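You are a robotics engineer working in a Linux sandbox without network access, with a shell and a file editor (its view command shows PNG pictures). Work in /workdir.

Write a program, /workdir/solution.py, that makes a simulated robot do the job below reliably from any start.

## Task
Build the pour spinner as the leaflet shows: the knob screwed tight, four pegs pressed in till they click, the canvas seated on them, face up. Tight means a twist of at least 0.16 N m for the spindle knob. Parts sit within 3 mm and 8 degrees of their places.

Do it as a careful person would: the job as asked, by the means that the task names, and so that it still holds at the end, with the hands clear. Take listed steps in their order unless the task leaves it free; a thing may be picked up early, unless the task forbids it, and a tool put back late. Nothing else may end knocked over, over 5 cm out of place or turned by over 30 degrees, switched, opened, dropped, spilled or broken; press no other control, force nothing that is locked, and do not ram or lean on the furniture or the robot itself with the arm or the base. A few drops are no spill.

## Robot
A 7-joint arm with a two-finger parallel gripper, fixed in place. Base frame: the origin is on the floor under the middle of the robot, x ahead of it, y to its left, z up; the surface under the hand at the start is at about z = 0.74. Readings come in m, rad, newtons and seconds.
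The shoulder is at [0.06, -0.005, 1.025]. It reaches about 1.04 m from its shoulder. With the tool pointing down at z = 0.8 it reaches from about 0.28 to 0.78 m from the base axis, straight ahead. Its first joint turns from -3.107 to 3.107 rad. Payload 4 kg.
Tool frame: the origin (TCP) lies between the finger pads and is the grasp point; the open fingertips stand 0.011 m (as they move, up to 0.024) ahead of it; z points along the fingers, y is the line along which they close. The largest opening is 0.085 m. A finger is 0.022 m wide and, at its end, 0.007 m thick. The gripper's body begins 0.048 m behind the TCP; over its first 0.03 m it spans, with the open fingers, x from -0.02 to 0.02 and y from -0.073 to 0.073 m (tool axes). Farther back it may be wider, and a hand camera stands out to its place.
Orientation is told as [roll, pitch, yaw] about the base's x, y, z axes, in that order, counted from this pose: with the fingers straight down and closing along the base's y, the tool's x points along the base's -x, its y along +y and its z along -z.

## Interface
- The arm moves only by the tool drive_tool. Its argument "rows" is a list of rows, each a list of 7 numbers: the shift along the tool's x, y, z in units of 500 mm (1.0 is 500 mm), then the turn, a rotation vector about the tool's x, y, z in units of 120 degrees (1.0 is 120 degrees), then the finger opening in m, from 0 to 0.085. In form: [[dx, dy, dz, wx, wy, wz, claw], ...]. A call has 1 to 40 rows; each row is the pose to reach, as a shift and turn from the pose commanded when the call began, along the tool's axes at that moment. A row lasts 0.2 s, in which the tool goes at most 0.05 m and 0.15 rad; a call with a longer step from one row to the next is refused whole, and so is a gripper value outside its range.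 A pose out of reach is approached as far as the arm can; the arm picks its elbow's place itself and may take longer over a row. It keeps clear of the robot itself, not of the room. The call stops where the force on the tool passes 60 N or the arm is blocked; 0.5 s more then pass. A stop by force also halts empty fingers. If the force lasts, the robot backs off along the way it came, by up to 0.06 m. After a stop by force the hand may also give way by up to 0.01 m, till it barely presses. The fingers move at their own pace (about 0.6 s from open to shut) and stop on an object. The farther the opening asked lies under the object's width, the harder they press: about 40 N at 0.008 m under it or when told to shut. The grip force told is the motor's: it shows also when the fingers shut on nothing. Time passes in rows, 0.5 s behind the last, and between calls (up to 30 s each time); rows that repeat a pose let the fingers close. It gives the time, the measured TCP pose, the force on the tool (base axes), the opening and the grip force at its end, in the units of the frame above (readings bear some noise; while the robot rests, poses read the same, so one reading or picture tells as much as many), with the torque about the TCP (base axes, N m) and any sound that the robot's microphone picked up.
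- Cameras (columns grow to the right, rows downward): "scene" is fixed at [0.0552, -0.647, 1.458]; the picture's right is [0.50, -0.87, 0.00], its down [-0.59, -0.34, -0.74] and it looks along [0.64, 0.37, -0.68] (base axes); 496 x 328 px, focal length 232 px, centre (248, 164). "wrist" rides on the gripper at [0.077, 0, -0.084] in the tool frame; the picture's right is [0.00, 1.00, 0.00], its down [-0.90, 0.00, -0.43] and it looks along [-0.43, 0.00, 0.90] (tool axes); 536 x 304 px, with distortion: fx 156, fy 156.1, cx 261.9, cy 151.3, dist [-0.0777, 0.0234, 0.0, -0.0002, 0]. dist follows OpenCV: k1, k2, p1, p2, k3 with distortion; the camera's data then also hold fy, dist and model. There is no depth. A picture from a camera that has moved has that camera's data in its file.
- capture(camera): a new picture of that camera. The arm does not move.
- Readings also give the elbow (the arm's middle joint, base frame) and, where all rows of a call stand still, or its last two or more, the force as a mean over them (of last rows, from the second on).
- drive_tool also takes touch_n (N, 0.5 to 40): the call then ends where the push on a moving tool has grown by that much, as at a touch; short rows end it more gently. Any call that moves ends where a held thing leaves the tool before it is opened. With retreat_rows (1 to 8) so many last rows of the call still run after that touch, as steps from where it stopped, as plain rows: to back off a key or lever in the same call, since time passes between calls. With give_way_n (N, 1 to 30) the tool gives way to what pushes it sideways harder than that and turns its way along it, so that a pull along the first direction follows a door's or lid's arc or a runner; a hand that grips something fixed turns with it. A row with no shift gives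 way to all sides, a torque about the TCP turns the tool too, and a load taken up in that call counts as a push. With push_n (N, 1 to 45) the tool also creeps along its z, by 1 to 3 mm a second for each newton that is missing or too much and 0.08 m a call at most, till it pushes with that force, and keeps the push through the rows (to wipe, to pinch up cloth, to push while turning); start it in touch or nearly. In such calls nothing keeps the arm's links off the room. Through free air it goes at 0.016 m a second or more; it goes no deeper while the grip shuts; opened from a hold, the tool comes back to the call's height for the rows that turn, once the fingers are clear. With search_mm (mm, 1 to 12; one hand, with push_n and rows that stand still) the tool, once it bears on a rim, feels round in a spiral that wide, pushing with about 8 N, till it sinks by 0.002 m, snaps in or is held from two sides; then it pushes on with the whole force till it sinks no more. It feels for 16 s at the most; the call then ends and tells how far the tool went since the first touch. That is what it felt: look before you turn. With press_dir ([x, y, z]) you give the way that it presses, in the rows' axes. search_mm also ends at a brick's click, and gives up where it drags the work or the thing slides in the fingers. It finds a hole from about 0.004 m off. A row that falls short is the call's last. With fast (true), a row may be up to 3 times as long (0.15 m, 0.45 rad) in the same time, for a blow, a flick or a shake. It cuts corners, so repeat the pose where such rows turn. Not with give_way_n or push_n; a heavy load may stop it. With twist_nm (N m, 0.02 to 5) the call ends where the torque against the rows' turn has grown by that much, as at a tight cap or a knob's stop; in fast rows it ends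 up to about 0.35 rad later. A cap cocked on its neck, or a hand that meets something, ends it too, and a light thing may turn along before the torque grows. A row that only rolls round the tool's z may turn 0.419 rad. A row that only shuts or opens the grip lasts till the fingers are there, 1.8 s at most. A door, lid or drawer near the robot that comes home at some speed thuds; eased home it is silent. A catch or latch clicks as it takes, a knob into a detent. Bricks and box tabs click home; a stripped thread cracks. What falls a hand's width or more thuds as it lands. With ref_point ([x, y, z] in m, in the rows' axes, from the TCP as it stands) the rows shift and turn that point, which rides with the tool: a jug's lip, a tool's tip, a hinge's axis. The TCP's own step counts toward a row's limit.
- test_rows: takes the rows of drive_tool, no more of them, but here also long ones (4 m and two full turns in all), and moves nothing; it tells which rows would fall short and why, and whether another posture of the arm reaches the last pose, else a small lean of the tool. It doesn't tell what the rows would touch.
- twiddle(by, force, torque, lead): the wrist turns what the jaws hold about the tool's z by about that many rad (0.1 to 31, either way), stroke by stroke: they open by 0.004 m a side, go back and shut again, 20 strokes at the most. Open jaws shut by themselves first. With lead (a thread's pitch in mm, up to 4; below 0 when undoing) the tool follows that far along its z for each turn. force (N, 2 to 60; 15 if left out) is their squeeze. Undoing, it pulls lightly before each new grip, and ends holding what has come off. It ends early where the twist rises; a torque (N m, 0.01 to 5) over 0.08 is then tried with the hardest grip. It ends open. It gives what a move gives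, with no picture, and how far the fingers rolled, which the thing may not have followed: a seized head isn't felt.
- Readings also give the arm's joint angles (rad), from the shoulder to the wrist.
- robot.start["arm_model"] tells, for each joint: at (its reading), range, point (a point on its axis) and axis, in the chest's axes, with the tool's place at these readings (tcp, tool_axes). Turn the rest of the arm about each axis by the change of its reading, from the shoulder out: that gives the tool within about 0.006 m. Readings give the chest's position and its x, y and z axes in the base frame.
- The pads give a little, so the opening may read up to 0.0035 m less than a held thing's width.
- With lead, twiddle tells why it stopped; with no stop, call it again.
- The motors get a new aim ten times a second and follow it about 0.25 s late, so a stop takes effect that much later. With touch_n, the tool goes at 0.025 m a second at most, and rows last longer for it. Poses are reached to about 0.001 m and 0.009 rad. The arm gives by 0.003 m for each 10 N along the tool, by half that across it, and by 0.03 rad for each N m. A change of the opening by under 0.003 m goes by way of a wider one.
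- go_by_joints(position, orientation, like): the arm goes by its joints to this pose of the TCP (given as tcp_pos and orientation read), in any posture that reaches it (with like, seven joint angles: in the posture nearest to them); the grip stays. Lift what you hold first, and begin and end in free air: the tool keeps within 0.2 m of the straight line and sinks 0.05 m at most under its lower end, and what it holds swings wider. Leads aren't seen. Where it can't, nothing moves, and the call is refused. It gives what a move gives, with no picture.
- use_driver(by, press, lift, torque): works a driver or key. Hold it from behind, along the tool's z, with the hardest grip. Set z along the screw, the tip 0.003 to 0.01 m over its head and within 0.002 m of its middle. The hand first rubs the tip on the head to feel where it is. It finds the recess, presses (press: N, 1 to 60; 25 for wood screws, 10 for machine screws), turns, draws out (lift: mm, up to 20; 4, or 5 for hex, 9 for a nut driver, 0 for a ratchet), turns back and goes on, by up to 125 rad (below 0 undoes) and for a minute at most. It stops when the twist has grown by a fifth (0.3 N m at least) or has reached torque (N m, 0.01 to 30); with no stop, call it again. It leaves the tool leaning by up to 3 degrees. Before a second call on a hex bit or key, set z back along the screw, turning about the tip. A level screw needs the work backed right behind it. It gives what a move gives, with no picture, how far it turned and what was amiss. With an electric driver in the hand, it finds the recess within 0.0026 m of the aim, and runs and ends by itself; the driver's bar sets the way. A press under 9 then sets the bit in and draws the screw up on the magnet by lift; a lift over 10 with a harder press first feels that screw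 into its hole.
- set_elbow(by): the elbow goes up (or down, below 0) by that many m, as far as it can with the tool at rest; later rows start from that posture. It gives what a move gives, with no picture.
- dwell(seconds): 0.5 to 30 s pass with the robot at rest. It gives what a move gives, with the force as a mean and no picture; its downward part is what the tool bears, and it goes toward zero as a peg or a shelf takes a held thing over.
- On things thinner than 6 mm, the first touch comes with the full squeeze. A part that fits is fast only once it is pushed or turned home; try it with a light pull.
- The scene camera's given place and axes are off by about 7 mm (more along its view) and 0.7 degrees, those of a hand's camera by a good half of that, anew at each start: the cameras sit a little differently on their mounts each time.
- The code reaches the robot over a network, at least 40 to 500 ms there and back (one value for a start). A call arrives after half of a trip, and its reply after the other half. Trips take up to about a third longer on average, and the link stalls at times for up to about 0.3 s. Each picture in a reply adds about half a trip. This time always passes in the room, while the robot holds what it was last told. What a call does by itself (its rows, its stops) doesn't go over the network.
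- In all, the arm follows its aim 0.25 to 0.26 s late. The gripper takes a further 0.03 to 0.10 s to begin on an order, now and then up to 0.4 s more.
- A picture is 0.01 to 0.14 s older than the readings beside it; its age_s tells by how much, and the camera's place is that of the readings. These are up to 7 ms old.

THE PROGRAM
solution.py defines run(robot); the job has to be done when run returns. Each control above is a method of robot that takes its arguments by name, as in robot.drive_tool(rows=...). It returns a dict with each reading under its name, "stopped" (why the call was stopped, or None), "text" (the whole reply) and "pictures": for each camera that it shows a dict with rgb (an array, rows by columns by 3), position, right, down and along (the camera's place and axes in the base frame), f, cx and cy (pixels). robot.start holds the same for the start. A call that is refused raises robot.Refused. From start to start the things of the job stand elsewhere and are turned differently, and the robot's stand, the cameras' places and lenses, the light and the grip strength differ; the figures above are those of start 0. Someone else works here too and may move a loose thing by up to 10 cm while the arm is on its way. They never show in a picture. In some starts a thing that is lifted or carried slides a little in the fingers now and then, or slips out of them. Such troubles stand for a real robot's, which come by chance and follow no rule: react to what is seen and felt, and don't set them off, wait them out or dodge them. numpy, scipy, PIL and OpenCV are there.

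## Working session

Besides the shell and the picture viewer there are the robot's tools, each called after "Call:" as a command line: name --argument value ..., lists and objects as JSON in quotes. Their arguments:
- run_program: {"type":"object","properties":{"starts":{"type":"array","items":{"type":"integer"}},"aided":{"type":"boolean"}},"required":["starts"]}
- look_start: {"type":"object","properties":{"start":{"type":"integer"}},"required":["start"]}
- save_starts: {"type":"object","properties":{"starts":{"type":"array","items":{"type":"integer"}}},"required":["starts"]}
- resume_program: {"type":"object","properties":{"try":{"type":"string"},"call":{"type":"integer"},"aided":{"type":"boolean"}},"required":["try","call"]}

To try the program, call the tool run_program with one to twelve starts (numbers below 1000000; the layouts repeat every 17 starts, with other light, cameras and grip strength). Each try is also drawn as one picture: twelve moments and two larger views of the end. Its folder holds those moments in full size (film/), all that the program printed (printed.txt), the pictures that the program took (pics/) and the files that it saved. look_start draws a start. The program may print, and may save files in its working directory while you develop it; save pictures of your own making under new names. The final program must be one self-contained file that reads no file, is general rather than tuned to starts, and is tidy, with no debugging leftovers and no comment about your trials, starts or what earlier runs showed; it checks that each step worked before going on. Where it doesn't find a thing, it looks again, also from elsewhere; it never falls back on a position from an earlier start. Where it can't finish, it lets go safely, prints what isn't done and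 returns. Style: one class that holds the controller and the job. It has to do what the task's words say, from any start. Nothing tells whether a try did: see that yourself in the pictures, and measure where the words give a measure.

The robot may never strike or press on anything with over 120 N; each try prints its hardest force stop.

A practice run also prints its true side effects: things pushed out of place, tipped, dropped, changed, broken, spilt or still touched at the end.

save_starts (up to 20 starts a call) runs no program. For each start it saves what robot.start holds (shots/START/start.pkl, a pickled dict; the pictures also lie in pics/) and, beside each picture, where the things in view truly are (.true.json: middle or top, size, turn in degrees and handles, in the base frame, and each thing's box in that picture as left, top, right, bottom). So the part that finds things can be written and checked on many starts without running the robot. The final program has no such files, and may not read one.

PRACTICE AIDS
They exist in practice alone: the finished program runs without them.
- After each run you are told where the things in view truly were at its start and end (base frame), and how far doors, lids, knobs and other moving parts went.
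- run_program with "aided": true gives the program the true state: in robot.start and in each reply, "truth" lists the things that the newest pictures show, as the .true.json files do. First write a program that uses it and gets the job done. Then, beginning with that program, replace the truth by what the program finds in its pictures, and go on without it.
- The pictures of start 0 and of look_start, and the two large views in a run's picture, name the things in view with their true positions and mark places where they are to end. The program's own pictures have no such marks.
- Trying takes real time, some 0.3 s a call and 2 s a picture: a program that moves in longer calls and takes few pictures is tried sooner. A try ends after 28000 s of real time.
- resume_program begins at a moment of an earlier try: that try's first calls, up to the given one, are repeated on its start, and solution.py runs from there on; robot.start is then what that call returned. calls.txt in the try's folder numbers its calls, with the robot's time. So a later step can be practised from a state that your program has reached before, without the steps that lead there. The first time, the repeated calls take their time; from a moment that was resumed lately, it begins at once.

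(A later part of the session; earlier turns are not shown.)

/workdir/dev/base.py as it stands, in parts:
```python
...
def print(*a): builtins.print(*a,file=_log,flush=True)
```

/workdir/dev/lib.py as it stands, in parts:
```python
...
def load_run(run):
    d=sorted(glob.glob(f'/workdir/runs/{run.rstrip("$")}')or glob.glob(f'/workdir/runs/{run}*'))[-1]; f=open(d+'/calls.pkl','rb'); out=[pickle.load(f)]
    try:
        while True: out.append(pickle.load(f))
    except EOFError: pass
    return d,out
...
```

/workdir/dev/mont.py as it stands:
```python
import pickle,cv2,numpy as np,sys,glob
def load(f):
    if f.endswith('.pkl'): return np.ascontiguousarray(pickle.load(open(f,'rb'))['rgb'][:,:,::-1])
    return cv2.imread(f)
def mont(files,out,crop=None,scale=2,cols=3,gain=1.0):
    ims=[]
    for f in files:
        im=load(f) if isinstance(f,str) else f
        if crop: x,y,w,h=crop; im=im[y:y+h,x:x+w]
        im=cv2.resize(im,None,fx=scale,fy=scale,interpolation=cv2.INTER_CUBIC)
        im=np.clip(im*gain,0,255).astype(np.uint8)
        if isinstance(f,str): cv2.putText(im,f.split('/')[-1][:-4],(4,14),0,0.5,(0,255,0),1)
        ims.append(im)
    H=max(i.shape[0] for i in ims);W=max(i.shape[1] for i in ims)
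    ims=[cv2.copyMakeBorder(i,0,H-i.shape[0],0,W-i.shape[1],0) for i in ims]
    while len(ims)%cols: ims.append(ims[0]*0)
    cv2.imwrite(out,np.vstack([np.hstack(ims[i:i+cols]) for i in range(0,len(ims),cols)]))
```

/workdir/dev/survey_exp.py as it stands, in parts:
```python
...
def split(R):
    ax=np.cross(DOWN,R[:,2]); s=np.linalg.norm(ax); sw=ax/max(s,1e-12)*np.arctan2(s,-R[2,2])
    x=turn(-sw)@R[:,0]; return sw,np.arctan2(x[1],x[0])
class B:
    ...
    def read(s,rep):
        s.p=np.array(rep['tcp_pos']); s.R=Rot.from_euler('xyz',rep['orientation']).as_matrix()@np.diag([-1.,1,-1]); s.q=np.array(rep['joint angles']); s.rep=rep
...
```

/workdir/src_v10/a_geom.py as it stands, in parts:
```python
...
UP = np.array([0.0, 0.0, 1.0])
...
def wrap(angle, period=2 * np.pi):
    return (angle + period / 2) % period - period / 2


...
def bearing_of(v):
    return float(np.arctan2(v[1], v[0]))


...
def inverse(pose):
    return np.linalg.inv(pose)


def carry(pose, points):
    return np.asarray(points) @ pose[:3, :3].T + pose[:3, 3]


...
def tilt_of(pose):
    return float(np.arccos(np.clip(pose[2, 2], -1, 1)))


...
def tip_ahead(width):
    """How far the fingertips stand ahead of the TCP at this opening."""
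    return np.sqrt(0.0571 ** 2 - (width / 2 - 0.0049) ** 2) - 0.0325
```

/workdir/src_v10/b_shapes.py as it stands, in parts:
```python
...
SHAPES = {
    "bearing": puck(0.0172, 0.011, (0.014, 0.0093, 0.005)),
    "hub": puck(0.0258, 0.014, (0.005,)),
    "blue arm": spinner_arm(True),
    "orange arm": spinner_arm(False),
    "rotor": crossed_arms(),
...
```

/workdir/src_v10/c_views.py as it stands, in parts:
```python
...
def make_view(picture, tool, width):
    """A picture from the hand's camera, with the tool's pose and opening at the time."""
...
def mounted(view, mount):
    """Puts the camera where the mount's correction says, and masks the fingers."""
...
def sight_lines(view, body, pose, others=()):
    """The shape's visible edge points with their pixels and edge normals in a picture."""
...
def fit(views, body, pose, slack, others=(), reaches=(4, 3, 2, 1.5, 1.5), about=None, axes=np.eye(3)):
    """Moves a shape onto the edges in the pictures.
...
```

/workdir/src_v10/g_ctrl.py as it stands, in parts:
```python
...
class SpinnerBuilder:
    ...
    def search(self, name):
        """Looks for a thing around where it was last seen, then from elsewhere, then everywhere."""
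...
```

View /workdir/runs/042_start221/film.png

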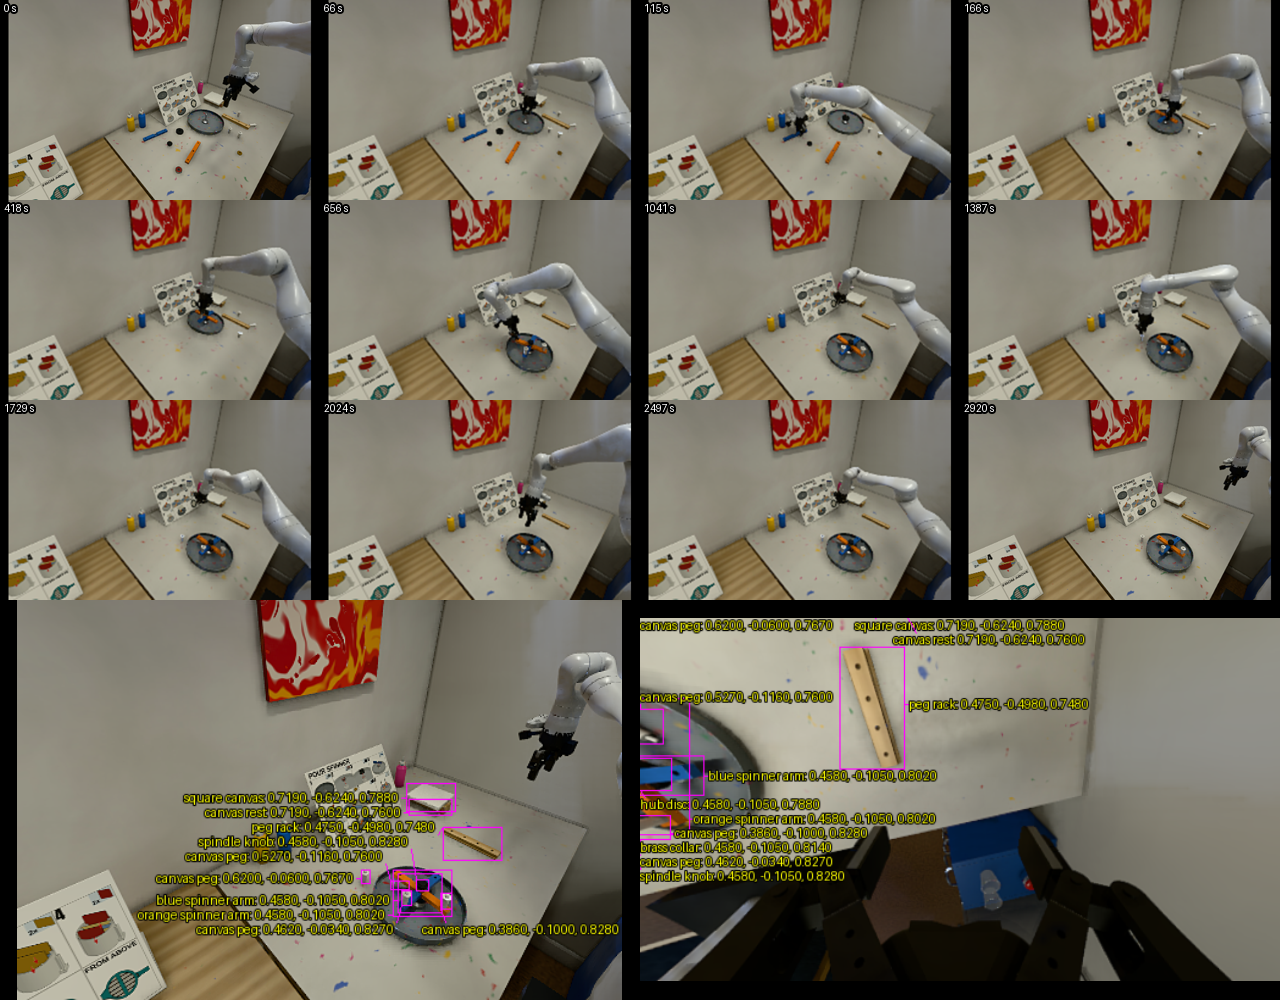

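```bash
cd /workdir; sed -n 322,476p runs/042_start221/log.txt | cut -c1-230
```

```text
== press_peg peg 3 #189
  grip peg 3 direct True cost 0.21 lean 8 open 0.025 posture [0.68 1.12 0.17] 
    #190 drive 8  [0.4782, -0.5722, 0.875] F [-0.4, 0.3, 2.2]  w 0.0257 t 469.3  
  look v34 #191 
  confirm True sup 0.73/121 peg 3 true [0.486, -0.575, 0.767] err [-0.4  1.8  0.5] tilt 0.0/0 
    #192 drive 1  [0.4842, -0.5719, 0.8352] F [0.9, 0.0, 0.4]  w 0.0257 t 471.1  
    #193 drive 1  [0.4834, -0.5696, 0.8349] F [-0.6, 0.3, 0.6]  w 0.0257 t 472.6  
    #194 drive 1  [0.4828, -0.5708, 0.8366] F [0.5, 0.2, 0.6]  w 0.0257 t 473.4  
    #195 drive 1  [0.4829, -0.5707, 0.8366] F [0.0, 0.4, 0.3]  w 0.0257 t 474.2  
    #196 drive 13 {'touch_n': 4} [0.486, -0.572, 0.8124] F [0.3, -0.4, 0.6] [0.02, -0.01, 0.0] w 0.0257 t 477.4  
  touch False 
    #197 drive 1  [0.486, -0.572, 0.8124] F [-0.2, -0.1, 0.2]  w 0.0257 t 478.3  
    #198 drive 1  [0.4859, -0.5732, 0.8102] F [-0.3, 0.2, -0.4]  w 0.0257 t 479.2  
    #199 drive 1  [0.487, -0.5737, 0.8111] F [0.1, 0.6, -0.7]  w 0.0257 t 480.1  
    #200 drive 1  [0.4859, -0.5745, 0.8133] F [-0.3, -0.1, -0.4]  w 0.0257 t 480.9  
    #201 drive 1  [0.4859, -0.5745, 0.8132] F [0.9, -1.0, -0.5]  w 0.0094 t 481.9  
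    #202 drive 3  [0.4844, -0.5741, 0.8532] F [-0.5, -0.2, -0.7]  w 0.0094 t 483.1  
  grasp True w 0.0094 
    #203 drive 10  [0.6958, -0.3236, 0.895] F [0.5, 0.1, -0.6]  w 0.0094 t 485.8  
  look v35 #204 
  prior         [-11.1  -0.   71.9] peg 3 true [0.696, -0.324, 0.849] err [-1.2  0.6  0.3] tilt 0.3/1
  in hand sup 0.84/58 [-10.9  -0.1  74.3] peg 3 true [0.696, -0.324, 0.849] err [-0.9  0.6 -2.1] tilt 0.7/1 
  spindle sup 0.74/516 [ 0.6215 -0.3196] tray true [0.621, -0.32, 0.785] err [0.5 0.4 0. ] tilt 0.0/0 
  rotor False sup 0.81/281 yaw -91.6 blue arm true [0.621, -0.32, 0.802] err [-0.4  1.1  0.2] tilt 1.7/0 yawerr 0.4 
== inspect_rotor  #204
    #205 drive 4  [0.5974, -0.3044, 0.9301] F [-0.4, 1.0, -0.4]  w 0.0094 t 487.5  
  look v36 #206 
  spindle sup 0.60/826 [ 0.6211 -0.3201] tray true [0.621, -0.32, 0.785] err [ 0.1 -0.1  0. ] tilt 0.0/0 
  rotor True sup 0.69/765 yaw -91.4 blue arm true [0.621, -0.32, 0.802] err [-0.6  0.7  0.2] tilt 1.0/0 yawerr 0.6 
    #207 drive 4  [0.6949, -0.3208, 0.8956] F [-0.4, 0.4, 0.8]  w 0.0 t 489.6 stopped in row 4: the held thing left the tool; the commanded pose is  
PRINT the peg 3 slipped out of the fingers; trying again
== press_peg peg 3 #207
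== search peg 3 #207
    #208 drive 3  [0.6401, -0.2922, 0.935] F [0.5, -0.3, 1.3]  w 0.0854 t 490.9  
  look v37 #209 
  spindle sup 0.55/835 [ 0.6215 -0.32  ] tray true [0.621, -0.32, 0.785] err [ 0.5 -0.   0. ] tilt 0.0/0 
  rotor True sup 0.83/579 yaw -91.6 blue arm true [0.621, -0.32, 0.802] err [-0.2  0.9  0.2] tilt 1.4/0 yawerr 0.4 
    #210 drive 10  [0.6412, -0.3254, 0.9346] F [0.5, 0.2, 0.2]  w 0.0854 t 493.9  
  look v38 #211 
  spindle sup 0.61/838 [ 0.6214 -0.3196] tray true [0.621, -0.32, 0.785] err [0.4 0.4 0. ] tilt 0.0/0 
  rotor True sup 0.76/645 yaw -92.0 blue arm true [0.621, -0.32, 0.802] err [-0.1  1.   0.2] tilt 0.7/0 yawerr 0.0 
  spot peg 3 [(array([ 0.555, -0.223,  0.759]), np.float64(0.39), 1.5)] 
    #212 drive 18  [0.6676, -0.2768, 0.9355] F [-0.2, 0.1, -0.8]  w 0.0854 t 499.8  
  look v39 #213 
  spindle sup 0.60/855 [ 0.6206 -0.3204] tray true [0.621, -0.32, 0.785] err [-0.4 -0.4  0. ] tilt 0.0/0 
  rotor True sup 0.69/777 yaw -91.2 blue arm true [0.621, -0.32, 0.802] err [-0.8  0.6  0.2] tilt 0.8/0 yawerr 0.8 
  spot peg 3 [(array([ 0.554, -0.224,  0.759]), np.float64(0.38), 1.5)] 
    #214 drive 7  [0.5219, -0.1004, 0.9511] F [0.2, -0.1, 0.1]  w 0.0854 t 521.3  
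  look v40 #215 
    #216 drive 9  [0.5688, -0.1712, 0.9406] F [-0.1, 0.9, -0.5]  w 0.0854 t 523.9  
  look v41 #217 
  spindle sup 0.77/385 [ 0.6209 -0.3191] tray true [0.621, -0.32, 0.785] err [-0.1  0.9  0. ] tilt 0.0/0 
  rotor True sup 0.60/297 yaw -91.5 blue arm true [0.621, -0.32, 0.802] err [0.  1.3 0.6] tilt 2.4/0 yawerr 0.5 
    #218 drive 11  [0.3965, 0.0622, 0.9608] F [0.3, 0.1, -0.7]  w 0.0854 t 527.0  
  look v42 #219 
    #220 drive 7  [0.6033, 0.0566, 0.9707] F [0.8, -0.6, 0.2]  w 0.0854 t 529.2  
  look v43 #221 
    #222 drive 6  [0.6014, -0.1701, 0.9681] F [-0.3, -0.3, -0.7]  w 0.0854 t 532.0  
  look v44 #223 
  spindle sup 0.54/752 [ 0.6213 -0.3189] tray true [0.621, -0.32, 0.785] err [0.3 1.1 0. ] tilt 0.0/0 
  rotor True sup 0.77/431 yaw -92.1 blue arm true [0.621, -0.32, 0.802] err [0.2 1.6 0.9] tilt 0.7/0 yawerr -0.1 
    #224 drive 7  [0.3999, -0.1988, 0.9612] F [0.5, -0.2, 0.2]  w 0.0854 t 535.0  
  look v45 #225 
    #226 drive 10  [0.5414, -0.3409, 0.9508] F [-0.4, 0.3, 0.1]  w 0.0854 t 537.9  
  look v46 #227 
  spindle sup 0.55/722 [ 0.6226 -0.3188] tray true [0.621, -0.32, 0.785] err [1.6 1.2 0. ] tilt 0.0/0 
  rotor True sup 0.76/786 yaw -91.6 blue arm true [0.621, -0.32, 0.802] err [1.2 1.2 1.1] tilt 1.7/0 yawerr 0.4 
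    #228 drive 9  [0.4016, -0.4403, 0.9613] F [0.3, 0.3, -0.4]  w 0.0854 t 540.6  
  look v47 #229 
    #230 drive 7  [0.5809, -0.4397, 0.9694] F [-0.4, 0.3, 0.6]  w 0.0854 t 543.0  
  look v48 #231 
  spindle sup 0.51/784 [ 0.6217 -0.3199] tray true [0.621, -0.32, 0.785] err [0.7 0.1 0. ] tilt 0.0/0 
  rotor True sup 0.78/442 yaw -91.8 blue arm true [0.621, -0.32, 0.802] err [0.3 0.4 1.2] tilt 0.7/0 yawerr 0.2 
    #232 drive 5  [0.5594, -0.5913, 0.9687] F [-0.3, -0.3, -0.7]  w 0.0854 t 544.9  
  look v49 #233 
    #234 drive 6  [0.3802, -0.6097, 0.9606] F [1.3, 0.2, 0.5]  w 0.0854 t 546.9  
  look v50 #235 
  spot peg 3 [(array([ 0.664, -0.35 ,  0.759]), np.float64(0.53), 1.5)] [5s]
  grip peg 3 direct True cost 11.68 lean 0 open 0.071 posture [0.7  1.29 0.17] 
    #236 drive 14  [0.6787, -0.3249, 0.8327] F [0.2, 0.1, -0.3]  w 0.071 t 556.0  
  look v51 #237 
  confirm True sup 0.70/63 peg 3 true [0.676, -0.325, 0.76] err [-0.  -0.3  1. ] tilt 83.7/83 
    #238 drive 1  [0.6776, -0.3269, 0.7987] F [-0.4, -0.3, 1.9]  w 0.071 t 557.0  
    #239 drive 1  [0.6761, -0.3252, 0.7964] F [0.1, -0.3, 0.6]  w 0.071 t 558.0  
    #240 drive 1  [0.6754, -0.3247, 0.7978] F [0.6, -0.3, -0.2]  w 0.071 t 558.9  
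    #241 drive 1  [0.6763, -0.3256, 0.7991] F [0.3, 0.4, -0.4]  w 0.071 t 559.7  
    #242 drive 13 {'touch_n': 4} [0.6747, -0.3267, 0.7744] F [0.2, 0.6, 0.5] [0.01, 0.01, 0.0] w 0.071 t 562.9  
  touch False 
    #243 drive 1  [0.6759, -0.3252, 0.7733] F [-0.1, 0.1, 0.0]  w 0.071 t 563.7  
    #244 drive 1  [0.6763, -0.3252, 0.7747] F [0.1, -0.5, 1.2]  w 0.0551 t 565.2  
    #245 drive 3  [0.6732, -0.3219, 0.8012] F [4.1, 0.4, -11.4]  w 0.0551 t 566.6  
  grasp True w 0.0551 
== put_down  #245
    #246 drive 11  [0.5038, -0.0875, 0.7932] F [1.1, -1.5, -1.6]  w 0.0551 t 569.8  
  look v52 #247 
  prior         [-4.4 27.  16.1] peg 3 true [0.505, -0.087, 0.777] err [-1.4 -0.4  2.5] tilt 83.7/84
  in hand sup 0.37/196 [-4.5 26.9 16.9] peg 3 true [0.505, -0.087, 0.777] err [-1.3 -0.2  1.6] tilt 83.7/84 
    #248 drive 19 {'touch_n': 2} [0.5031, -0.089, 0.7937] F [1.1, -1.1, 0.4] [0.01, 0.01, 0.03] w 0.0551 t 571.4 stopped in row 4: the force on the tool changed by as much as was aske 
  touch True z 0.0361 
    #249 drive 20 {'touch_n': 3} [0.5031, -0.0893, 0.7964] F [0.3, -1.0, -0.4] [-0.02, 0.01, 0.02] w 0.0551 t 572.7 stopped in row 3: the force on the tool changed by as much as was aske 
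  touch True z 0.0388 
    #250 drive 1  [0.5035, -0.0893, 0.7989] F [-0.1, -0.3, -0.1]  w 0.0753 t 574.7  
    #251 drive 3  [0.5011, -0.0905, 0.8427] F [0.1, 0.8, 0.1]  w 0.0755 t 575.9  
  let go tilt 84 
  grip peg 3 direct True cost 0.03 lean 30 open 0.032 posture [0.52 1.03 0.62] 
    #252 drive 13  [0.5179, -0.0652, 0.8271] F [-1.1, -2.7, 19.0]  w 0.0332 t 579.8  
  look v53 #253 
  confirm False sup 0.16/170 peg 3 true [0.527, -0.116, 0.76] err [-24.1  27.1 -10. ] tilt 83.7/83 
== search peg 3 #253
    #254 drive 14  [0.4603, -0.1047, 0.9362] F [0.0, 0.1, 0.1]  w 0.0851 t 583.5  
  look v54 #255 
    #256 drive 10  [0.4688, -0.1345, 0.9377] F [0.5, -0.5, -0.6]  w 0.0851 t 586.3  
  look v55 #257 
  spot peg 3 [(array([ 0.376, -0.195,  0.748]), np.float64(0.37), 1.5)] 
    #258 drive 18  [0.4819, -0.0833, 0.9404] F [0.2, -0.6, 0.3]  w 0.0851 t 591.9  
  look v56 #259 
  spot peg 3 [(array([ 0.505, -0.131,  0.748]), np.float64(0.42), 1.5)] 
    #260 drive 8  [0.5209, -0.1024, 0.9492] F [0.2, -0.7, -0.5]  w 0.0851 t 603.9  
  look v57 #261 
    #262 drive 9  [0.5717, -0.1699, 0.9394] F [-0.7, -0.8, 0.3]  w 0.0851 t 606.6  
  look v58 #263 
  spindle sup 0.09/392 [ 0.6217 -0.3199] tray true [0.458, -0.105, 0.785] err [ 163.7 -214.9    0. ] tilt 0.0/0 
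  rotor False sup 0.02/235 yaw -91.8 blue arm true [0.458, -0.106, 0.802] err [ 163.3 -213.6    1.2] tilt 0.7/0 yawerr -14.8 
    #264 drive 11  [0.4004, 0.0624, 0.9617] F [-0.8, 0.0, 0.3]  w 0.0851 t 609.7  
  look v59 #265 
    #266 drive 7  [0.6021, 0.0588, 0.9704] F [0.1, -0.6, -0.9]  w 0.0851 t 612.0  
  look v60 #267 
    #268 drive 6  [0.5999, -0.1702, 0.9706] F [-0.3, 1.1, 0.3]  w 0.0851 t 614.0  
  look v61 #269 
  spindle sup 0.08/748 [ 0.6217 -0.3199] tray true [0.458, -0.105, 0.785] err [ 163.7 -214.9    0. ] tilt 0.0/0 
  rotor False sup 0.01/434 yaw -91.8 blue arm true [0.458, -0.106, 0.802] err [ 163.3 -213.6    1.2] tilt 0.7/0 yawerr -14.8 
    #270 drive 7  [0.4033, -0.1995, 0.961] F [0.6, 0.2, 0.3]  w 0.0851 t 616.4  
  look v62 #271 
    #272 drive 10  [0.5434, -0.3406, 0.9503] F [-0.4, 0.5, -0.2]  w 0.0851 t 619.2  
  look v63 #273 
  spindle sup 0.09/726 [ 0.6217 -0.3199] tray true [0.458, -0.105, 0.785] err [ 163.7 -214.9    0. ] tilt 0.0/0 
  rotor False sup 0.04/776 yaw -91.8 blue arm true [0.458, -0.106, 0.802] err [ 163.3 -213.6    1.2] tilt 0.7/0 yawerr -14.8 
    #274 drive 9  [0.4005, -0.4413, 0.9606] F [0.2, 0.7, 0.0]  w 0.0851 t 622.0  
  look v64 #275 
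    #276 drive 7  [0.581, -0.4394, 0.9697] F [-0.3, 0.3, 0.4]  w 0.0851 t 624.3  
  look v65 #277 
  spindle sup 0.08/784 [ 0.6217 -0.3199] tray true [0.458, -0.105, 0.785] err [ 163.7 -214.9    0. ] tilt 0.0/0 
  rotor False sup 0.02/507 yaw -91.8 blue arm true [0.458, -0.106, 0.802] err [ 163.3 -213.6    1.2] tilt 0.7/0 yawerr -14.8 
    #278 drive 5  [0.563, -0.5882, 0.9714] F [0.4, 0.5, 0.2]  w 0.0851 t 626.3  
  look v66 #279 
    #280 drive 6  [0.3786, -0.6111, 0.9597] F [-0.3, -0.3, -0.6]  w 0.0851 t 628.5  
  look v67 #281 
  spot peg 3 [(array([ 0.505, -0.13 ,  0.748]), np.float64(0.41), 1.5)] [4s]
  grip peg 3 direct True cost 0.02 lean 30 open 0.032 posture [0.59 1.29 0.49] 
    #282 drive 18  [0.5502, -0.0984, 0.8282] F [-1.2, -0.6, 11.9]  w 0.0328 t 655.8  
  look v68 #283 
  confirm False sup 0.32/168 peg 3 true [0.527, -0.116, 0.76] err [  0.8   1.9 -10. ] tilt 83.7/83 
== search peg 3 #283
    #284 drive 11  [0.4781, -0.1217, 0.9413] F [0.7, -0.1, 0.8]  w 0.0851 t 658.8  
  look v69 #285 
```

```bash
cd /workdir; awk '/== lay_canvas/{f=1} f' runs/042_start233/log.txt | cut -c1-200 | head -90
```

```text
== lay_canvas canvas #442
== inspect_rotor  #442
    #443 drive 4  [0.6437, -0.3065, 0.9313] F [-0.5, -0.8, -0.4] [0.01, 0.03, -0.02] w 0.0847 t 968.4  
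  look v91 #444 
  spindle sup 0.59/889 [ 0.6719 -0.32  ] tray true [0.671, -0.319, 0.785] err [ 0.9 -1.   0. ] tilt 0.0/0 
  rotor True sup 0.67/638 yaw 98.7 blue arm true [0.671, -0.319, 0.802] err [ 0.3 -1.1  0.5] tilt 1.3/0 yawerr 0.7 
  grip canvas direct True cost 2.94 lean 73 open 0.045 posture [ 0.64  0.76 -1.01] 
    #445 drive 10  [0.689, -0.6049, 0.8553] F [0.1, -0.5, -0.1] [0.01, -0.01, 0.0] w 0.0847 t 972.9  
  look v92 #446 
  confirm True sup 0.82/366 canvas true [0.781, -0.654, 0.788] err [0.3 0.3 0. ] tilt 0.0/0 yawerr -0.3 
    #447 drive 4  [0.6971, -0.5723, 0.8557] F [0.6, 0.2, -0.3] [-0.02, 0.01, -0.01] w 0.0447 t 974.8  
    #448 drive 4  [0.7046, -0.5418, 0.8548] F [-0.3, 0.7, 0.1] [-0.01, 0.02, -0.04] w 0.0447 t 976.4  
    #449 drive 2  [0.7047, -0.5335, 0.8227] F [-0.4, 0.3, -0.8] [-0.02, -0.02, 0.01] w 0.0447 t 977.6  
    #450 drive 1  [0.7161, -0.5545, 0.8109] F [0.4, 0.6, 0.7] [0.03, 0.0, -0.03] w 0.0447 t 978.5  
    #451 drive 1  [0.7143, -0.5553, 0.8107] F [-0.5, 0.0, -0.7] [0.01, 0.0, -0.01] w 0.0447 t 979.3  
    #452 drive 1  [0.7141, -0.5542, 0.8101] F [0.5, -0.2, 0.5] [-0.05, 0.0, -0.03] w 0.0447 t 980.2  
    #453 drive 13 {'touch_n': 4} [0.7226, -0.575, 0.797] F [-0.4, 0.3, -0.2] [0.03, -0.02, 0.03] w 0.0447 t 983.4  
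  touch False 
    #454 drive 3  [0.7232, -0.5701, 0.8264] F [-0.4, -0.1, 1.1] [0.0, 0.01, -0.01] w 0.0447 t 984.9  
    #455 drive 1  [0.7233, -0.5697, 0.825] F [0.4, 0.2, 0.9] [0.05, 0.06, 0.02] w 0.011 t 986.2  
    #456 drive 3  [0.7228, -0.5712, 0.8647] F [0.4, 0.6, -1.8] [0.01, 0.05, -0.01] w 0.011 t 987.4  
  grasp True w 0.011 
  look v93 #457 canvas true [0.779, -0.664, 0.835] err [1.5 2.4 1.9] tilt 20.0/20 yawerr 0.6 
    #458 drive 4  [0.7102, -0.4979, 0.9425] F [-0.3, -0.6, -0.4] [0.09, 0.02, -0.01] w 0.011 t 990.0  
    #459 drive 4  [0.6865, -0.3555, 0.9434] F [0.3, -0.2, -1.5] [0.03, -0.01, -0.01] w 0.011 t 992.2  
    #460 set_e 0 {'by': 0.2} [0.6865, -0.3555, 0.9439] F [0.3, -0.1, -0.5] [0.08, 0.03, 0.02] w 0.011 t 995.8  {'out of reach, approached as far as the arm can': 'row 1'}
    #461 drive 4  [0.6608, -0.2104, 0.9453] F [-0.7, -1.1, -0.6] [0.09, -0.01, 0.02] w 0.011 t 997.2  
    #462 drive 2  [0.663, -0.2103, 0.8824] F [0.1, -0.8, -0.7] [0.08, 0.0, -0.02] w 0.011 t 998.5  
  look v94 #463 canvas true [0.67, -0.323, 0.881] err [2.6 2.5 1.8] tilt 0.2/1 yawerr 0.6 
OFFSET [-0.0055  0.0061  0.    ]
    #464 drive 1  [0.6571, -0.2036, 0.8665] F [0.1, 0.5, -1.0] [0.07, 0.02, 0.02] w 0.011 t 999.7  
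  look v95 #465 canvas true [0.664, -0.316, 0.865] err [2.7 2.1 1.6] tilt 0.3/1 yawerr 0.6 
    #466 drive 8 {'touch_n': 2.5} [0.6576, -0.2031, 0.8591] F [-0.2, -0.7, -0.3] [-0.12, -0.08, -0.03] w 0.011 t 1001.8 stopped in row 6: the force on the tool changed by as much as was aske 
  touch True z 0.1131 
    #467 drive 1  [0.6575, -0.2032, 0.8592] F [-0.5, -0.2, 0.2] [-0.03, 0.02, -0.01] w 0.0316 t 1002.9  
    #468 drive 3  [0.6626, -0.1538, 0.859] F [-1.0, -0.5, -0.4] [0.02, -0.01, 0.03] w 0.0316 t 1004.1  
  let go tilt 0 
    #469 drive 4  [0.6623, -0.1634, 0.9624] F [-0.1, -0.9, -0.1] [0.0, 0.01, 0.01] w 0.0848 t 1005.7  
    #470 drive 4  [0.6546, -0.2171, 0.9621] F [-0.1, 0.7, 0.7] [-0.02, -0.01, 0.01] w 0.0848 t 1007.1  
    #471 drive 4  [0.6505, -0.2673, 0.962] F [0.0, -0.6, 0.3] [0.03, 0.01, 0.01] w 0.0848 t 1009.4  
    #472 drive 3  [0.6452, -0.3058, 0.9617] F [1.2, -1.1, -0.1] [0.05, 0.03, 0.0] w 0.0848 t 1010.7  
  look v96 #473 
  spindle sup 0.50/880 [ 0.6722 -0.3197] tray true [0.671, -0.319, 0.785] err [ 1.2 -0.7  0. ] tilt 0.0/0 
  seated True off [3.5 9.4 0.5] canvas true [0.652, -0.287, 0.853] err [ 23.6 -23.3   0.5] tilt 0.3/0 yawerr -0.0 
== nudge_canvas  #473
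    #474 drive 12  [0.7458, -0.2437, 0.9106] F [-0.3, -0.4, 1.6] [0.02, 0.0, -0.04] w 0.0 t 1014.2  
    #475 drive 20 {'touch_n': 3} [0.7443, -0.2414, 0.8712] F [0.3, -0.2, 1.2] [-0.02, -0.03, 0.01] w 0.0 t 1018.8  
  touch False 
    #476 drive 1  [0.746, -0.2425, 0.872] F [0.3, -0.5, 0.6] [0.0, 0.03, -0.02] w 0.0 t 1019.7  
    #477 drive 1  [0.7451, -0.242, 0.8714] F [0.8, -0.3, -0.1] [-0.01, -0.02, 0.01] w 0.0 t 1020.6  
    #478 drive 11 {'touch_n': 2} [0.7299, -0.2558, 0.8712] F [0.7, -0.2, -0.4] [-0.01, 0.0, 0.03] w 0.0 t 1023.4  
  touch False 
    #479 drive 3  [0.7455, -0.243, 0.8709] F [-0.1, 0.0, -0.3] [0.02, 0.01, 0.0] w 0.0 t 1025.4  
    #480 drive 3  [0.745, -0.2442, 0.911] F [-0.3, -0.5, -0.9] [-0.02, -0.03, 0.02] w 0.0 t 1026.7  
    #481 drive 13  [0.6001, -0.248, 0.9117] F [-0.1, 0.5, -0.7] [-0.04, 0.02, 0.01] w 0.0 t 1030.0  
    #482 drive 20 {'touch_n': 3} [0.6, -0.2463, 0.8716] F [-0.8, 0.8, 0.2] [0.01, 0.04, 0.0] w 0.0 t 1034.7  
  touch False 
    #483 drive 1  [0.6, -0.2476, 0.8731] F [-0.5, 0.7, 1.1] [-0.01, 0.01, 0.01] w 0.0 t 1035.5  
    #484 drive 1  [0.5996, -0.2462, 0.872] F [-0.4, 0.0, 0.4] [0.01, 0.02, -0.03] w 0.0 t 1036.4  
    #485 drive 1  [0.6004, -0.2471, 0.8722] F [-0.5, 0.0, 0.1] [-0.03, 0.03, 0.02] w 0.0 t 1037.3  
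    #486 drive 1  [0.6001, -0.247, 0.872] F [-0.2, 0.0, 1.6] [0.01, 0.02, 0.02] w 0.0 t 1038.1  
    #487 drive 9 {'touch_n': 2} [0.6061, -0.2549, 0.8714] F [0.6, 0.1, 0.6] [0.05, -0.02, -0.01] w 0.0 t 1040.2 stopped in row 7: the force on the tool changed by as much as was aske 
  touch True 
    #488 drive 1  [0.599, -0.2468, 0.8714] F [-0.2, -0.1, 0.6] [-0.01, 0.05, 0.01] w 0.0 t 1041.1  
    #489 drive 3  [0.5997, -0.2463, 0.9108] F [-0.6, -0.6, -0.2] [0.01, 0.0, -0.02] w 0.0 t 1042.3  
    #490 drive 5  [0.6453, -0.306, 0.9627] F [-0.6, 0.4, -0.3] [-0.03, -0.02, 0.0] w 0.0848 t 1044.1  
  look v97 #491 
  spindle sup 0.49/879 [ 0.6719 -0.3198] tray true [0.671, -0.319, 0.785] err [ 0.9 -0.8  0. ] tilt 0.0/0 
PRINT the canvas is not to be seen on the pegs; trying again
== lay_canvas canvas #491
== inspect_rotor  #491
    #492 drive 2  [0.6459, -0.3078, 0.9312] F [-0.8, -0.5, 1.6] [-0.01, -0.03, 0.02] w 0.0848 t 1045.5  
  look v98 #493 
  spindle sup 0.48/889 [ 0.6719 -0.3197] tray true [0.671, -0.319, 0.785] err [ 0.9 -0.7  0. ] tilt 0.0/0 
  rotor False sup 0.32/776 yaw 98.7 blue arm true [0.671, -0.319, 0.802] err [ 0.3 -0.8  0.5] tilt 1.3/2 yawerr 14.7 
    #494 drive 2  [0.6439, -0.3094, 0.9284] F [-0.6, -0.6, 0.4] [-0.04, -0.01, -0.03] w 0.0848 t 1047.1  
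  look v99 #495 
  spindle sup 0.47/888 [ 0.672  -0.3199] tray true [0.671, -0.319, 0.785] err [ 1.  -0.9  0. ] tilt 0.0/0 
  rotor True sup 0.35/766 yaw 83.3 blue arm true [0.671, -0.319, 0.802] err [ 0.7 -1.3  0.3] tilt 0.6/2 yawerr -0.7 
== search canvas #495
    #496 drive 2  [0.6491, -0.2963, 0.9384] F [-0.2, -1.6, 0.0] [-0.01, 0.01, 0.02] w 0.0848 t 1048.7  
  look v100 #497 
  spindle sup 0.47/888 [ 0.6722 -0.3198] tray true [0.671, -0.319, 0.785] err [ 1.2 -0.8  0. ] tilt 0.0/0 
  rotor True sup 0.40/543 yaw 83.6 blue arm true [0.671, -0.319, 0.802] err [ 0.9 -1.2  0.3] tilt 0.6/2 yawerr -0.4 
    #498 drive 10  [0.625, -0.3155, 0.9369] F [-0.9, -0.3, -0.2] [-0.01, 0.01, 0.03] w 0.0848 t 1051.8  
  look v101 #499 
  spindle sup 0.42/888 [ 0.6724 -0.3199] tray true [0.671, -0.319, 0.785] err [ 1.4 -0.9  0. ] tilt 0.0/0 
  rotor False sup 0.13/532 yaw 83.6 blue arm true [0.671, -0.319, 0.802] err [ 1.2 -1.3  0.3] tilt 0.6/2 yawerr -0.4 
  fallen canvas S 0.56 floor 0.086 canvas true [0.637, -0.282, 0.852] err [ 0.2 -0.7  0.1] tilt 12.3/12 yawerr 0.4 [12s]
  grip canvas direct False cost 1.72 lean 92 open 0.037 posture [0.36 1.75 1.79] 
```

```bash
cd /workdir; for s in 220 222 224 225 226 232 235 237 241 250; do echo "--- $s"; grep "OFFSET\|seated\|look v.*canvas true" runs/042_start$s/log.txt | cut -c1-150 | sed -n '3,16p'; done
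```

```text
--- 220
OFFSET [-0.0049  0.0055  0.    ]
  look v45 #239 canvas true [0.663, -0.217, 0.866] err [3.3 2.7 1.1] tilt 0.4/0 yawerr 0.4 
  seated False off [-8.6  3.4  4.6] canvas true [0.662, -0.216, 0.858] err [ 0.1 -0.5 -0.4] tilt 4.7/5 yawerr -0.1 
  seated True off [-1.4  0.9  0.5] canvas true [0.67, -0.219, 0.854] err [-0.2 -0.3 -0.5] tilt 0.4/0 yawerr -0.1 
  seated True off [-1.   0.3  0.3] canvas true [0.671, -0.22, 0.854] err [-0.9  0.2 -0.7] tilt 0.4/0 yawerr -0.5 
--- 222
OFFSET [ 0.0062 -0.0027  0.    ]
  look v110 #502 canvas true [0.621, -0.378, 0.865] err [7.1 4.5 2.2] tilt 0.1/1 yawerr 1.8 
  seated False off [-0.9 -7.   9.5] canvas true [0.621, -0.379, 0.862] err [-0.6  0.2  0.4] tilt 6.6/7 yawerr 0.4 
  seated True off [0.3 0.9 1.1] canvas true [0.622, -0.37, 0.853] err [-0.3 -0.5  1.1] tilt 0.4/0 yawerr 0.4 
--- 224
OFFSET [0.0069 0.0013 0.    ]
  look v44 #254 canvas true [0.626, -0.371, 0.866] err [1.1 1.8 0.4] tilt 0.1/1 yawerr 0.2 
  seated False off [ 4.3 -2.6  5.2] canvas true [0.626, -0.374, 0.858] err [-0.5  0.9  0.2] tilt 4.4/5 yawerr 0.5 
  seated True off [-1.   0.8 -0.7] canvas true [0.62, -0.369, 0.853] err [-0.2  1.3 -0.7] tilt 0.3/0 yawerr 0.2 
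  seated True off [-1.5  1.6  0.8] canvas true [0.62, -0.369, 0.853] err [-0.5 -0.2  0.8] tilt 0.3/0 yawerr 0.2 
  seated True off [ 1.  -0.5 -0.1] canvas true [0.622, -0.371, 0.853] err [-0.4  0.2 -0.1] tilt 0.3/0 yawerr 0.3 
--- 225
OFFSET [ 0.0093 -0.002   0.    ]
  look v56 #281 canvas true [0.629, -0.325, 0.865] err [0.5 2.8 1.7] tilt 0.1/1 yawerr 0.5 
  seated False off [ 5.8 -4.4  4.9] canvas true [0.628, -0.325, 0.858] err [-0.7 -0.2 -0.1] tilt 4.9/5 yawerr -0.0 
  seated True off [-1.2  0.6  0.4] canvas true [0.62, -0.32, 0.854] err [-0.5  0.1 -0.6] tilt 0.5/0 yawerr 0.5 
  seated True off [-1.   0.3  0.5] canvas true [0.621, -0.32, 0.854] err [-1.6 -0.2 -0.5] tilt 0.5/0 yawerr 0.5 
--- 226
OFFSET [0.0093 0.0026 0.    ]
  look v47 #282 canvas true [0.625, -0.072, 0.866] err [4.7 5.3 0.5] tilt 0.0/1 yawerr 0.2 
  seated False off [ 5.3 -4.4  4.6] canvas true [0.627, -0.075, 0.858] err [-0.8  0.5 -0.4] tilt 5.2/5 yawerr 0.1 
  seated False off [ 3.8 -2.8  5.3] canvas true [0.625, -0.073, 0.858] err [-0.4  0.1  0.3] tilt 4.9/5 yawerr 0.1 
  seated True off [-1.3  0.   0.4] canvas true [0.62, -0.07, 0.854] err [-0.7  0.3 -0.6] tilt 0.2/0 yawerr -0.0 
--- 232
OFFSET [-0.0011 -0.0059  0.    ]
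  look v51 #283 canvas true [0.609, -0.383, 0.862] err [10.1  6.5  4.2] tilt 0.2/2 yawerr 3.9 
  seated False off [-7.1 -9.8 11.2] canvas true [0.607, -0.387, 0.856] err [5.5 6.3 8. ] tilt 10.5/7 yawerr 0.2 
  seated False off [-4.3 -3.7  5.2] canvas true [0.616, -0.375, 0.858] err [-0.3 -0.3  0.2] tilt 8.3/8 yawerr 0.3 
  seated False off [-3.8  0.1  4.9] canvas true [0.617, -0.371, 0.858] err [-0.8 -0.6 -0.1] tilt 7.9/7 yawerr 0.4 
  seated False off [-2.8  1.5  0.8] canvas true [0.618, -0.369, 0.854] err [-0.4 -0.6 -0.2] tilt 3.3/3 yawerr 0.3 
  seated False off [-2.3  1.1  0.4] canvas true [0.619, -0.369, 0.854] err [-0.5 -1.2 -0.6] tilt 2.1/2 yawerr 0.4 
  seated True off [-2.1  0.9  0.1] canvas true [0.619, -0.37, 0.854] err [-0.3 -0.3 -0.9] tilt 1.4/1 yawerr -0.4 
  seated True off [-2.2 -0.9 -0. ] canvas true [0.619, -0.371, 0.854] err [-0.5 -1.2 -1. ] tilt 1.5/1 yawerr -0.1 
  seated True off [-1.9  0.7  0.1] canvas true [0.619, -0.37, 0.853] err [-0.  -0.6  0.1] tilt 1.1/1 yawerr 0.2 
--- 235
OFFSET [ 0.005  -0.0082  0.    ]
  look v53 #348 canvas true [0.624, -0.33, 0.866] err [1.3 1.  0.5] tilt 0.2/1 yawerr -0.4 
  seated False off [  3.1 -11.4   8.2] canvas true [0.624, -0.333, 0.861] err [-0.1 -0.8  0. ] tilt 9.9/10 yawerr -0.2 
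  seated False off [ 2.2 -6.2  5. ] canvas true [0.624, -0.327, 0.858] err [-0.5 -1.1 -0. ] tilt 7.1/8 yawerr -0.2 
  seated False off [ 0.7 -5.7  5.2] canvas true [0.622, -0.327, 0.858] err [-0.1 -0.6  0.1] tilt 7.4/8 yawerr 0.0 
  seated False off [-0.5 -4.8  5.2] canvas true [0.621, -0.326, 0.858] err [-0.3 -0.7  0.2] tilt 7.0/8 yawerr 0.3 
  seated False off [-2.5 -4.2  3.3] canvas true [0.619, -0.325, 0.856] err [-0.5 -0.8  0.3] tilt 5.1/5 yawerr -0.1 
  seated False off [ 2.7 -5.   3.1] canvas true [0.624, -0.326, 0.856] err [-0.3 -0.6  0.1] tilt 5.0/5 yawerr -0.3 
  seated False off [-2.7 -4.4  3.5] canvas true [0.618, -0.326, 0.856] err [ 0.1 -0.   0.4] tilt 5.0/5 yawerr 0.3 
  seated False off [ 2.8 -4.7  3.3] canvas true [0.624, -0.326, 0.856] err [-0.6 -0.4  0.3] tilt 4.9/5 yawerr 0.5 
  seated False off [-4.8 -4.7  2.9] canvas true [0.616, -0.326, 0.856] err [-0.3 -0.3 -0.2] tilt 5.4/6 yawerr 0.4 
  seated False off [-1.8 -4.2  3.1] canvas true [0.619, -0.325, 0.856] err [-0.3 -0.9  0. ] tilt 5.4/5 yawerr -0.0 
  seated False off [-0.7 -3.8  3.3] canvas true [0.62, -0.325, 0.856] err [-0.1 -0.4  0.2] tilt 5.2/5 yawerr 0.4 
  seated False off [-5.3 -4.1  2.9] canvas true [0.615, -0.325, 0.856] err [ 0.3 -0.7 -0.1] tilt 5.5/5 yawerr -0.0 
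--- 237
OFFSET [-0.0064 -0.001   0.    ]
  look v57 #329 canvas true [0.669, -0.221, 0.866] err [-5.1 -0.6  0.9] tilt 0.3/1 yawerr 1.1 
  seated True off [-2.8  1.   0.9] canvas true [0.669, -0.219, 0.854] err [-1.4 -0.4 -0.1] tilt 0.4/0 yawerr 0.5 
  seated True off [-0.3  0.9  0.8] canvas true [0.671, -0.22, 0.854] err [-1.1  0.1 -0.2] tilt 0.4/0 yawerr -0.4 
--- 241
OFFSET [0.0069 0.0013 0.    ]
  look v46 #246 canvas true [0.626, -0.369, 0.866] err [1.9 1.1 0.5] tilt 0.1/1 yawerr -0.5 
  seated False off [4.7 2.8 5.2] canvas true [0.627, -0.367, 0.858] err [-1.1  0.3  0.2] tilt 4.8/5 yawerr -0.5 
  seated True off [-0.1 -0.4  0.3] canvas true [0.621, -0.37, 0.853] err [-0.1 -0.1  0.3] tilt 0.1/0 yawerr 0.4 
--- 250
OFFSET [-0.0038 -0.0064  0.    ]
  look v67 #327 canvas true [0.667, -0.336, 0.867] err [ 0.6  9.9 -1. ] tilt 0.0/1 yawerr 1.3 
  seated False off [ -4.8 -15.6   7.4] canvas true [0.666, -0.337, 0.86] err [0.2 0.6 0.3] tilt 10.3/11 yawerr 0.2 
  seated False off [  1.5 -12.    4.4] canvas true [0.673, -0.333, 0.857] err [0.1 0.2 0.3] tilt 7.8/8 yawerr 0.4 
  seated False off [-1.3 -4.5  4.2] canvas true [0.67, -0.326, 0.857] err [0.3 0.6 0.1] tilt 6.8/7 yawerr 0.0 
  seated False off [-2.5 -3.4  3.3] canvas true [0.669, -0.324, 0.856] err [ 0.3 -0.1  0.3] tilt 5.5/5 yawerr 0.5 
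  seated False off [-2.8 -2.7  3. ] canvas true [0.669, -0.324, 0.856] err [-0.3  0.8 -0. ] tilt 5.4/5 yawerr -0.2 
  seated False off [-3.  -2.4  3.1] canvas true [0.668, -0.323, 0.856] err [0.6 0.1 0. ] tilt 5.2/5 yawerr -0.1 
  seated False off [-3.2 -1.8  2.6] canvas true [0.668, -0.323, 0.856] err [ 0.4  1.  -0.4] tilt 4.6/5 yawerr -0.2 
  seated False off [-3.5  0.2  1. ] canvas true [0.668, -0.32, 0.854] err [ 0.  -0.1 -0. ] tilt 3.0/3 yawerr 0.1 
  seated False off [-0.4 -1.8  0.7] canvas true [0.671, -0.322, 0.854] err [ 0.3  0.1 -0.3] tilt 2.5/2 yawerr 0.3 
  seated False off [-2.2 -0.3  0.6] canvas true [0.669, -0.321, 0.854] err [ 0.4  0.6 -0.4] tilt 2.0/2 yawerr 0.2 
  seated False off [ 0.2 -1.8  0.6] canvas true [0.672, -0.322, 0.854] err [-0.3  0.2 -0.4] tilt 2.0/2 yawerr -0.1 
  seated True off [-2.7  0.7  0.4] canvas true [0.669, -0.32, 0.853] err [0.1 0.8 0.4] tilt 1.6/1 yawerr -0.4 
```

```bash
cd /workdir; cat > dev/mkcanvas.py <<'EOF'
exec(open('/workdir/dev/lib.py').read())
import re,subprocess
L=subprocess.run("grep -H 'look v.*canvas true' runs/042*/log.txt",shell=True,capture_output=True,text=True).stdout.splitlines()
out=[]
for l in L:
    run=l.split('/')[1]; v=int(re.search(r'look v(\d+)',l).group(1))
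    d,calls=load_run(run+'$'); st=pickle.load(open(f'{d}/v{v:03d}.pkl','rb'))
    pic=[c for c in calls[1:] if c[0]=='capture'][v-1][2]['pictures']['wrist']
    out.append((run,v,pic,st))
pickle.dump(out,open('/workdir/dev/canvas_hand.pkl','wb'))
EOF
python dev/mkcanvas.py; cat > /tmp/t1.py <<'EOF'
exec(open('/workdir/dev/lib.py').read())
ims=[]
for run,v,pic,st in pickle.load(open('/workdir/dev/canvas_hand.pkl','rb')):
    view=mounted(make_view(pic,st['tool'],st['width']),st['mount'])
    t=[t for t in st['truth'] if t['name']=='square canvas'][0]
    before=st['tool']@st['held'][1]
    body=SHAPES['canvas']
    def err(p): return ((carry(p,0.008*UP)-t['centre']-0.0005*UP)*1000).round(1), float(round(np.degrees(wrap(bearing_of(p[:3,0])-np.radians(t['yaw']),np.pi/2)),1)), float(round(np.degrees(tilt_of(p)),1))
    pivot=carry(inverse(st['held'][1]),(0,0,tip_ahead(st['width'])-0.008))
    r=fit([view],body,before,(0.005,0.005,0.0005,0.005,0.005,0.04),reaches=(12,8,5,3,2,1.5,1.5),about=pivot,axes=before[:3,:3])
    print(run,v,'prior',err(before),'fit',err(r.pose),'sup %.2f/%.0f'%(r.support,r.seen),'true tilt',t['tilt'])
    im=view.rgb[:,:,::-1].astype(np.uint8); im=cv2.resize(im,None,fx=1.4,fy=1.4)
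    for q in np.round((sight_lines(view,body,r.pose)[1]+0.5)*1.4-0.5).astype(int): cv2.circle(im,tuple(q.tolist()),1,(0,255,0),-1)
    ims.append(im)
cv2.imwrite('/workdir/v/canvas_in_hand.png',np.vstack([np.hstack([ims[i],ims[i+1]]) for i in (0,3,15)]))
EOF
python /tmp/t1.py
```

```text
042_start220 43 prior (array([1.4, 3. , 1.4]), -0.4, 20.0) fit (array([-0.3, -0.9,  0.4]), -0.5, 20.0) sup 0.40/152 true tilt 20
042_start220 44 prior (array([3.5, 2.1, 1.3]), -0.6, 0.4) fit (array([0.6, 0.3, 0. ]), -0.6, 0.7) sup 0.31/154 true tilt 0
042_start220 45 prior (array([3.3, 2.7, 1.1]), 0.4, 0.4) fit (array([-1.9, -1.2, -0.2]), 0.2, 0.7) sup 0.40/156 true tilt 0
042_start222 108 prior (array([0.7, 2.3, 1.6]), -0.5, 16.0) fit (array([ 2. , -2.7, -0.9]), 2.6, 16.0) sup 0.52/150 true tilt 17
042_start222 109 prior (array([7.4, 4.9, 2.8]), 1.2, 0.2) fit (array([12.2,  3.6,  2.4]), 5.0, 0.2) sup 0.09/150 true tilt 1
042_start222 110 prior (array([7.1, 4.5, 2.2]), 1.8, 0.1) fit (array([11.3,  3.1,  1.2]), 5.5, 0.2) sup 0.14/153 true tilt 1
042_start224 42 prior (array([-1.3,  1.5,  0.9]), -0.4, 16.2) fit (array([4.1, 2.7, 0.6]), 3.7, 16.1) sup 0.47/152 true tilt 17
042_start224 43 prior (array([1.2, 2.3, 0.2]), 0.1, 0.1) fit (array([ 7.2,  0.7, -0.2]), 4.4, 0.1) sup 0.28/152 true tilt 1
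042_start224 44 prior (array([1.1, 1.8, 0.4]), 0.2, 0.1) fit (array([ 7.2,  0.3, -0.1]), 4.4, 0.1) sup 0.29/152 true tilt 1
042_start225 54 prior (array([-0.9,  1.6,  1.3]), 0.2, 11.5) fit (array([  7.1, -12.6,  -2. ]), -2.9, 11.5) sup 0.54/165 true tilt 12
042_start225 55 prior (array([1.5, 3.2, 2.1]), 0.5, 0.3) fit (array([-13.5,  -4.6,   1.1]), -3.8, 0.1) sup 0.49/150 true tilt 1
042_start225 56 prior (array([0.5, 2.8, 1.7]), 0.5, 0.1) fit (array([-3.5, -0.4,  0.7]), -0.8, 0.1) sup 0.46/140 true tilt 1
042_start226 45 prior (array([-1.8,  5.7,  1.9]), -0.0, 16.0) fit (array([-0.2, -1.4, -1.8]), -0.5, 16.0) sup 0.43/159 true tilt 16
042_start226 46 prior (array([4.6, 5.3, 0.7]), -0.1, 0.4) fit (array([ 0.4,  2.4, -0.6]), -0.4, 0.3) sup 0.22/164 true tilt 1
042_start226 47 prior (array([4.7, 5.3, 0.5]), 0.2, 0.0) fit (array([ 0.8,  3.3, -0.5]), -0.0, 0.3) sup 0.35/165 true tilt 1
042_start232 49 prior (array([1.5, 1.7, 2.5]), 1.0, 19.2) fit (array([-0. , -0.3,  0.2]), 0.4, 19.2) sup 0.62/144 true tilt 20
042_start232 50 prior (array([10.3,  6.3,  5.6]), 4.1, 0.2) fit (array([7.9, 2.1, 5.9]), 3.4, 0.3) sup 0.26/142 true tilt 2
042_start232 51 prior (array([10.1,  6.5,  4.2]), 3.9, 0.2) fit (array([9.5, 2.5, 3. ]), 3.2, 0.5) sup 0.22/144 true tilt 2
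042_start233 93 prior (array([1.5, 2.4, 1.9]), 0.6, 20.0) fit (array([-4.7, -5. , -2.8]), -1.9, 20.0) sup 0.50/138 true tilt 20
042_start233 94 prior (array([2.6, 2.5, 1.8]), 0.6, 0.2) fit (array([-3.2, -1.6, -0.1]), -0.7, 0.7) sup 0.46/142 true tilt 1
042_start233 95 prior (array([2.7, 2.1, 1.6]), 0.6, 0.3) fit (array([ 0.2, -0.5, -0.3]), 0.4, 0.9) sup 0.51/142 true tilt 1
042_start233 103 prior (array([ 1.3, -1.2,  1.6]), 0.4, 2.2) fit (array([3.5, 2.1, 0.6]), 3.3, 1.9) sup 0.42/154 true tilt 2
042_start233 104 prior (array([ 1.1, -0.8,  0.6]), -0.5, 2.1) fit (array([ 4.9, -3.6, -0. ]), -0.2, 2.0) sup 0.56/152 true tilt 2
042_start233 105 prior (array([ 1.3, -1. ,  1.1]), 0.3, 2.2) fit (array([2.6, 0.5, 0.3]), 1.7, 1.9) sup 0.47/155 true tilt 2
042_start233 106 prior (array([ 1.4, -1.9,  0.5]), 0.3, 2.1) fit (array([ 4.4, -2.7, -0.5]), 1.0, 1.8) sup 0.56/155 true tilt 2
042_start235 51 prior (array([-0.3,  1. ,  1. ]), 0.2, 16.0) fit (array([-3.4, -2.7, -0.6]), -0.9, 16.0) sup 0.47/150 true tilt 16
042_start235 52 prior (array([0.6, 1.4, 1. ]), 0.2, 0.3) fit (array([-3.1, -0.8,  0.2]), -0.8, 0.1) sup 0.34/140 true tilt 1
042_start235 53 prior (array([1.3, 1. , 0.5]), -0.4, 0.2) fit (array([-5.6, -0.5,  0.1]), -3.7, 0.3) sup 0.39/148 true tilt 1
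042_start237 55 prior (array([1.4, 4.2, 3. ]), 0.7, 19.6) fit (array([5.3, 1.5, 3.4]), 2.0, 19.4) sup 0.33/158 true tilt 20
042_start237 56 prior (array([-4.6, -0.6,  2.5]), 1.5, 0.1) fit (array([-1.6, -0.8,  2.2]), 0.5, 0.2) sup 0.45/156 true tilt 1
042_start237 57 prior (array([-5.1, -0.6,  0.9]), 1.1, 0.3) fit (array([-1.5,  9.2, -1.3]), 0.3, 0.8) sup 0.50/153 true tilt 1
042_start241 44 prior (array([-0.4,  1.7,  0.5]), -0.4, 16.1) fit (array([ 3.6, -0.5, -0.9]), 2.3, 16.1) sup 0.58/152 true tilt 16
042_start241 45 prior (array([ 1. ,  1.5, -0.1]), -0.5, 0.1) fit (array([ 2.9, -1.2, -0.9]), 2.2, 0.3) sup 0.33/147 true tilt 1
042_start241 46 prior (array([1.9, 1.1, 0.5]), -0.5, 0.1) fit (array([ 0.3, -4.9, -0.5]), 2.1, 0.4) sup 0.38/149 true tilt 1
042_start250 65 prior (array([3.7, 7.6, 3.4]), 1.9, 23.8) fit (array([0.4, 0. , 0.1]), -0.9, 23.7) sup 0.57/140 true tilt 24
042_start250 66 prior (array([ 1.4,  9.6, -0.1]), 2.2, 0.2) fit (array([-0.3,  1.6, -1. ]), -0.1, 0.1) sup 0.42/140 true tilt 1
042_start250 67 prior (array([ 0.6,  9.9, -1. ]), 1.3, 0.0) fit (array([ 2.1, 11.4, -1.5]), 1.9, 0.2) sup 0.39/140 true tilt 1
```

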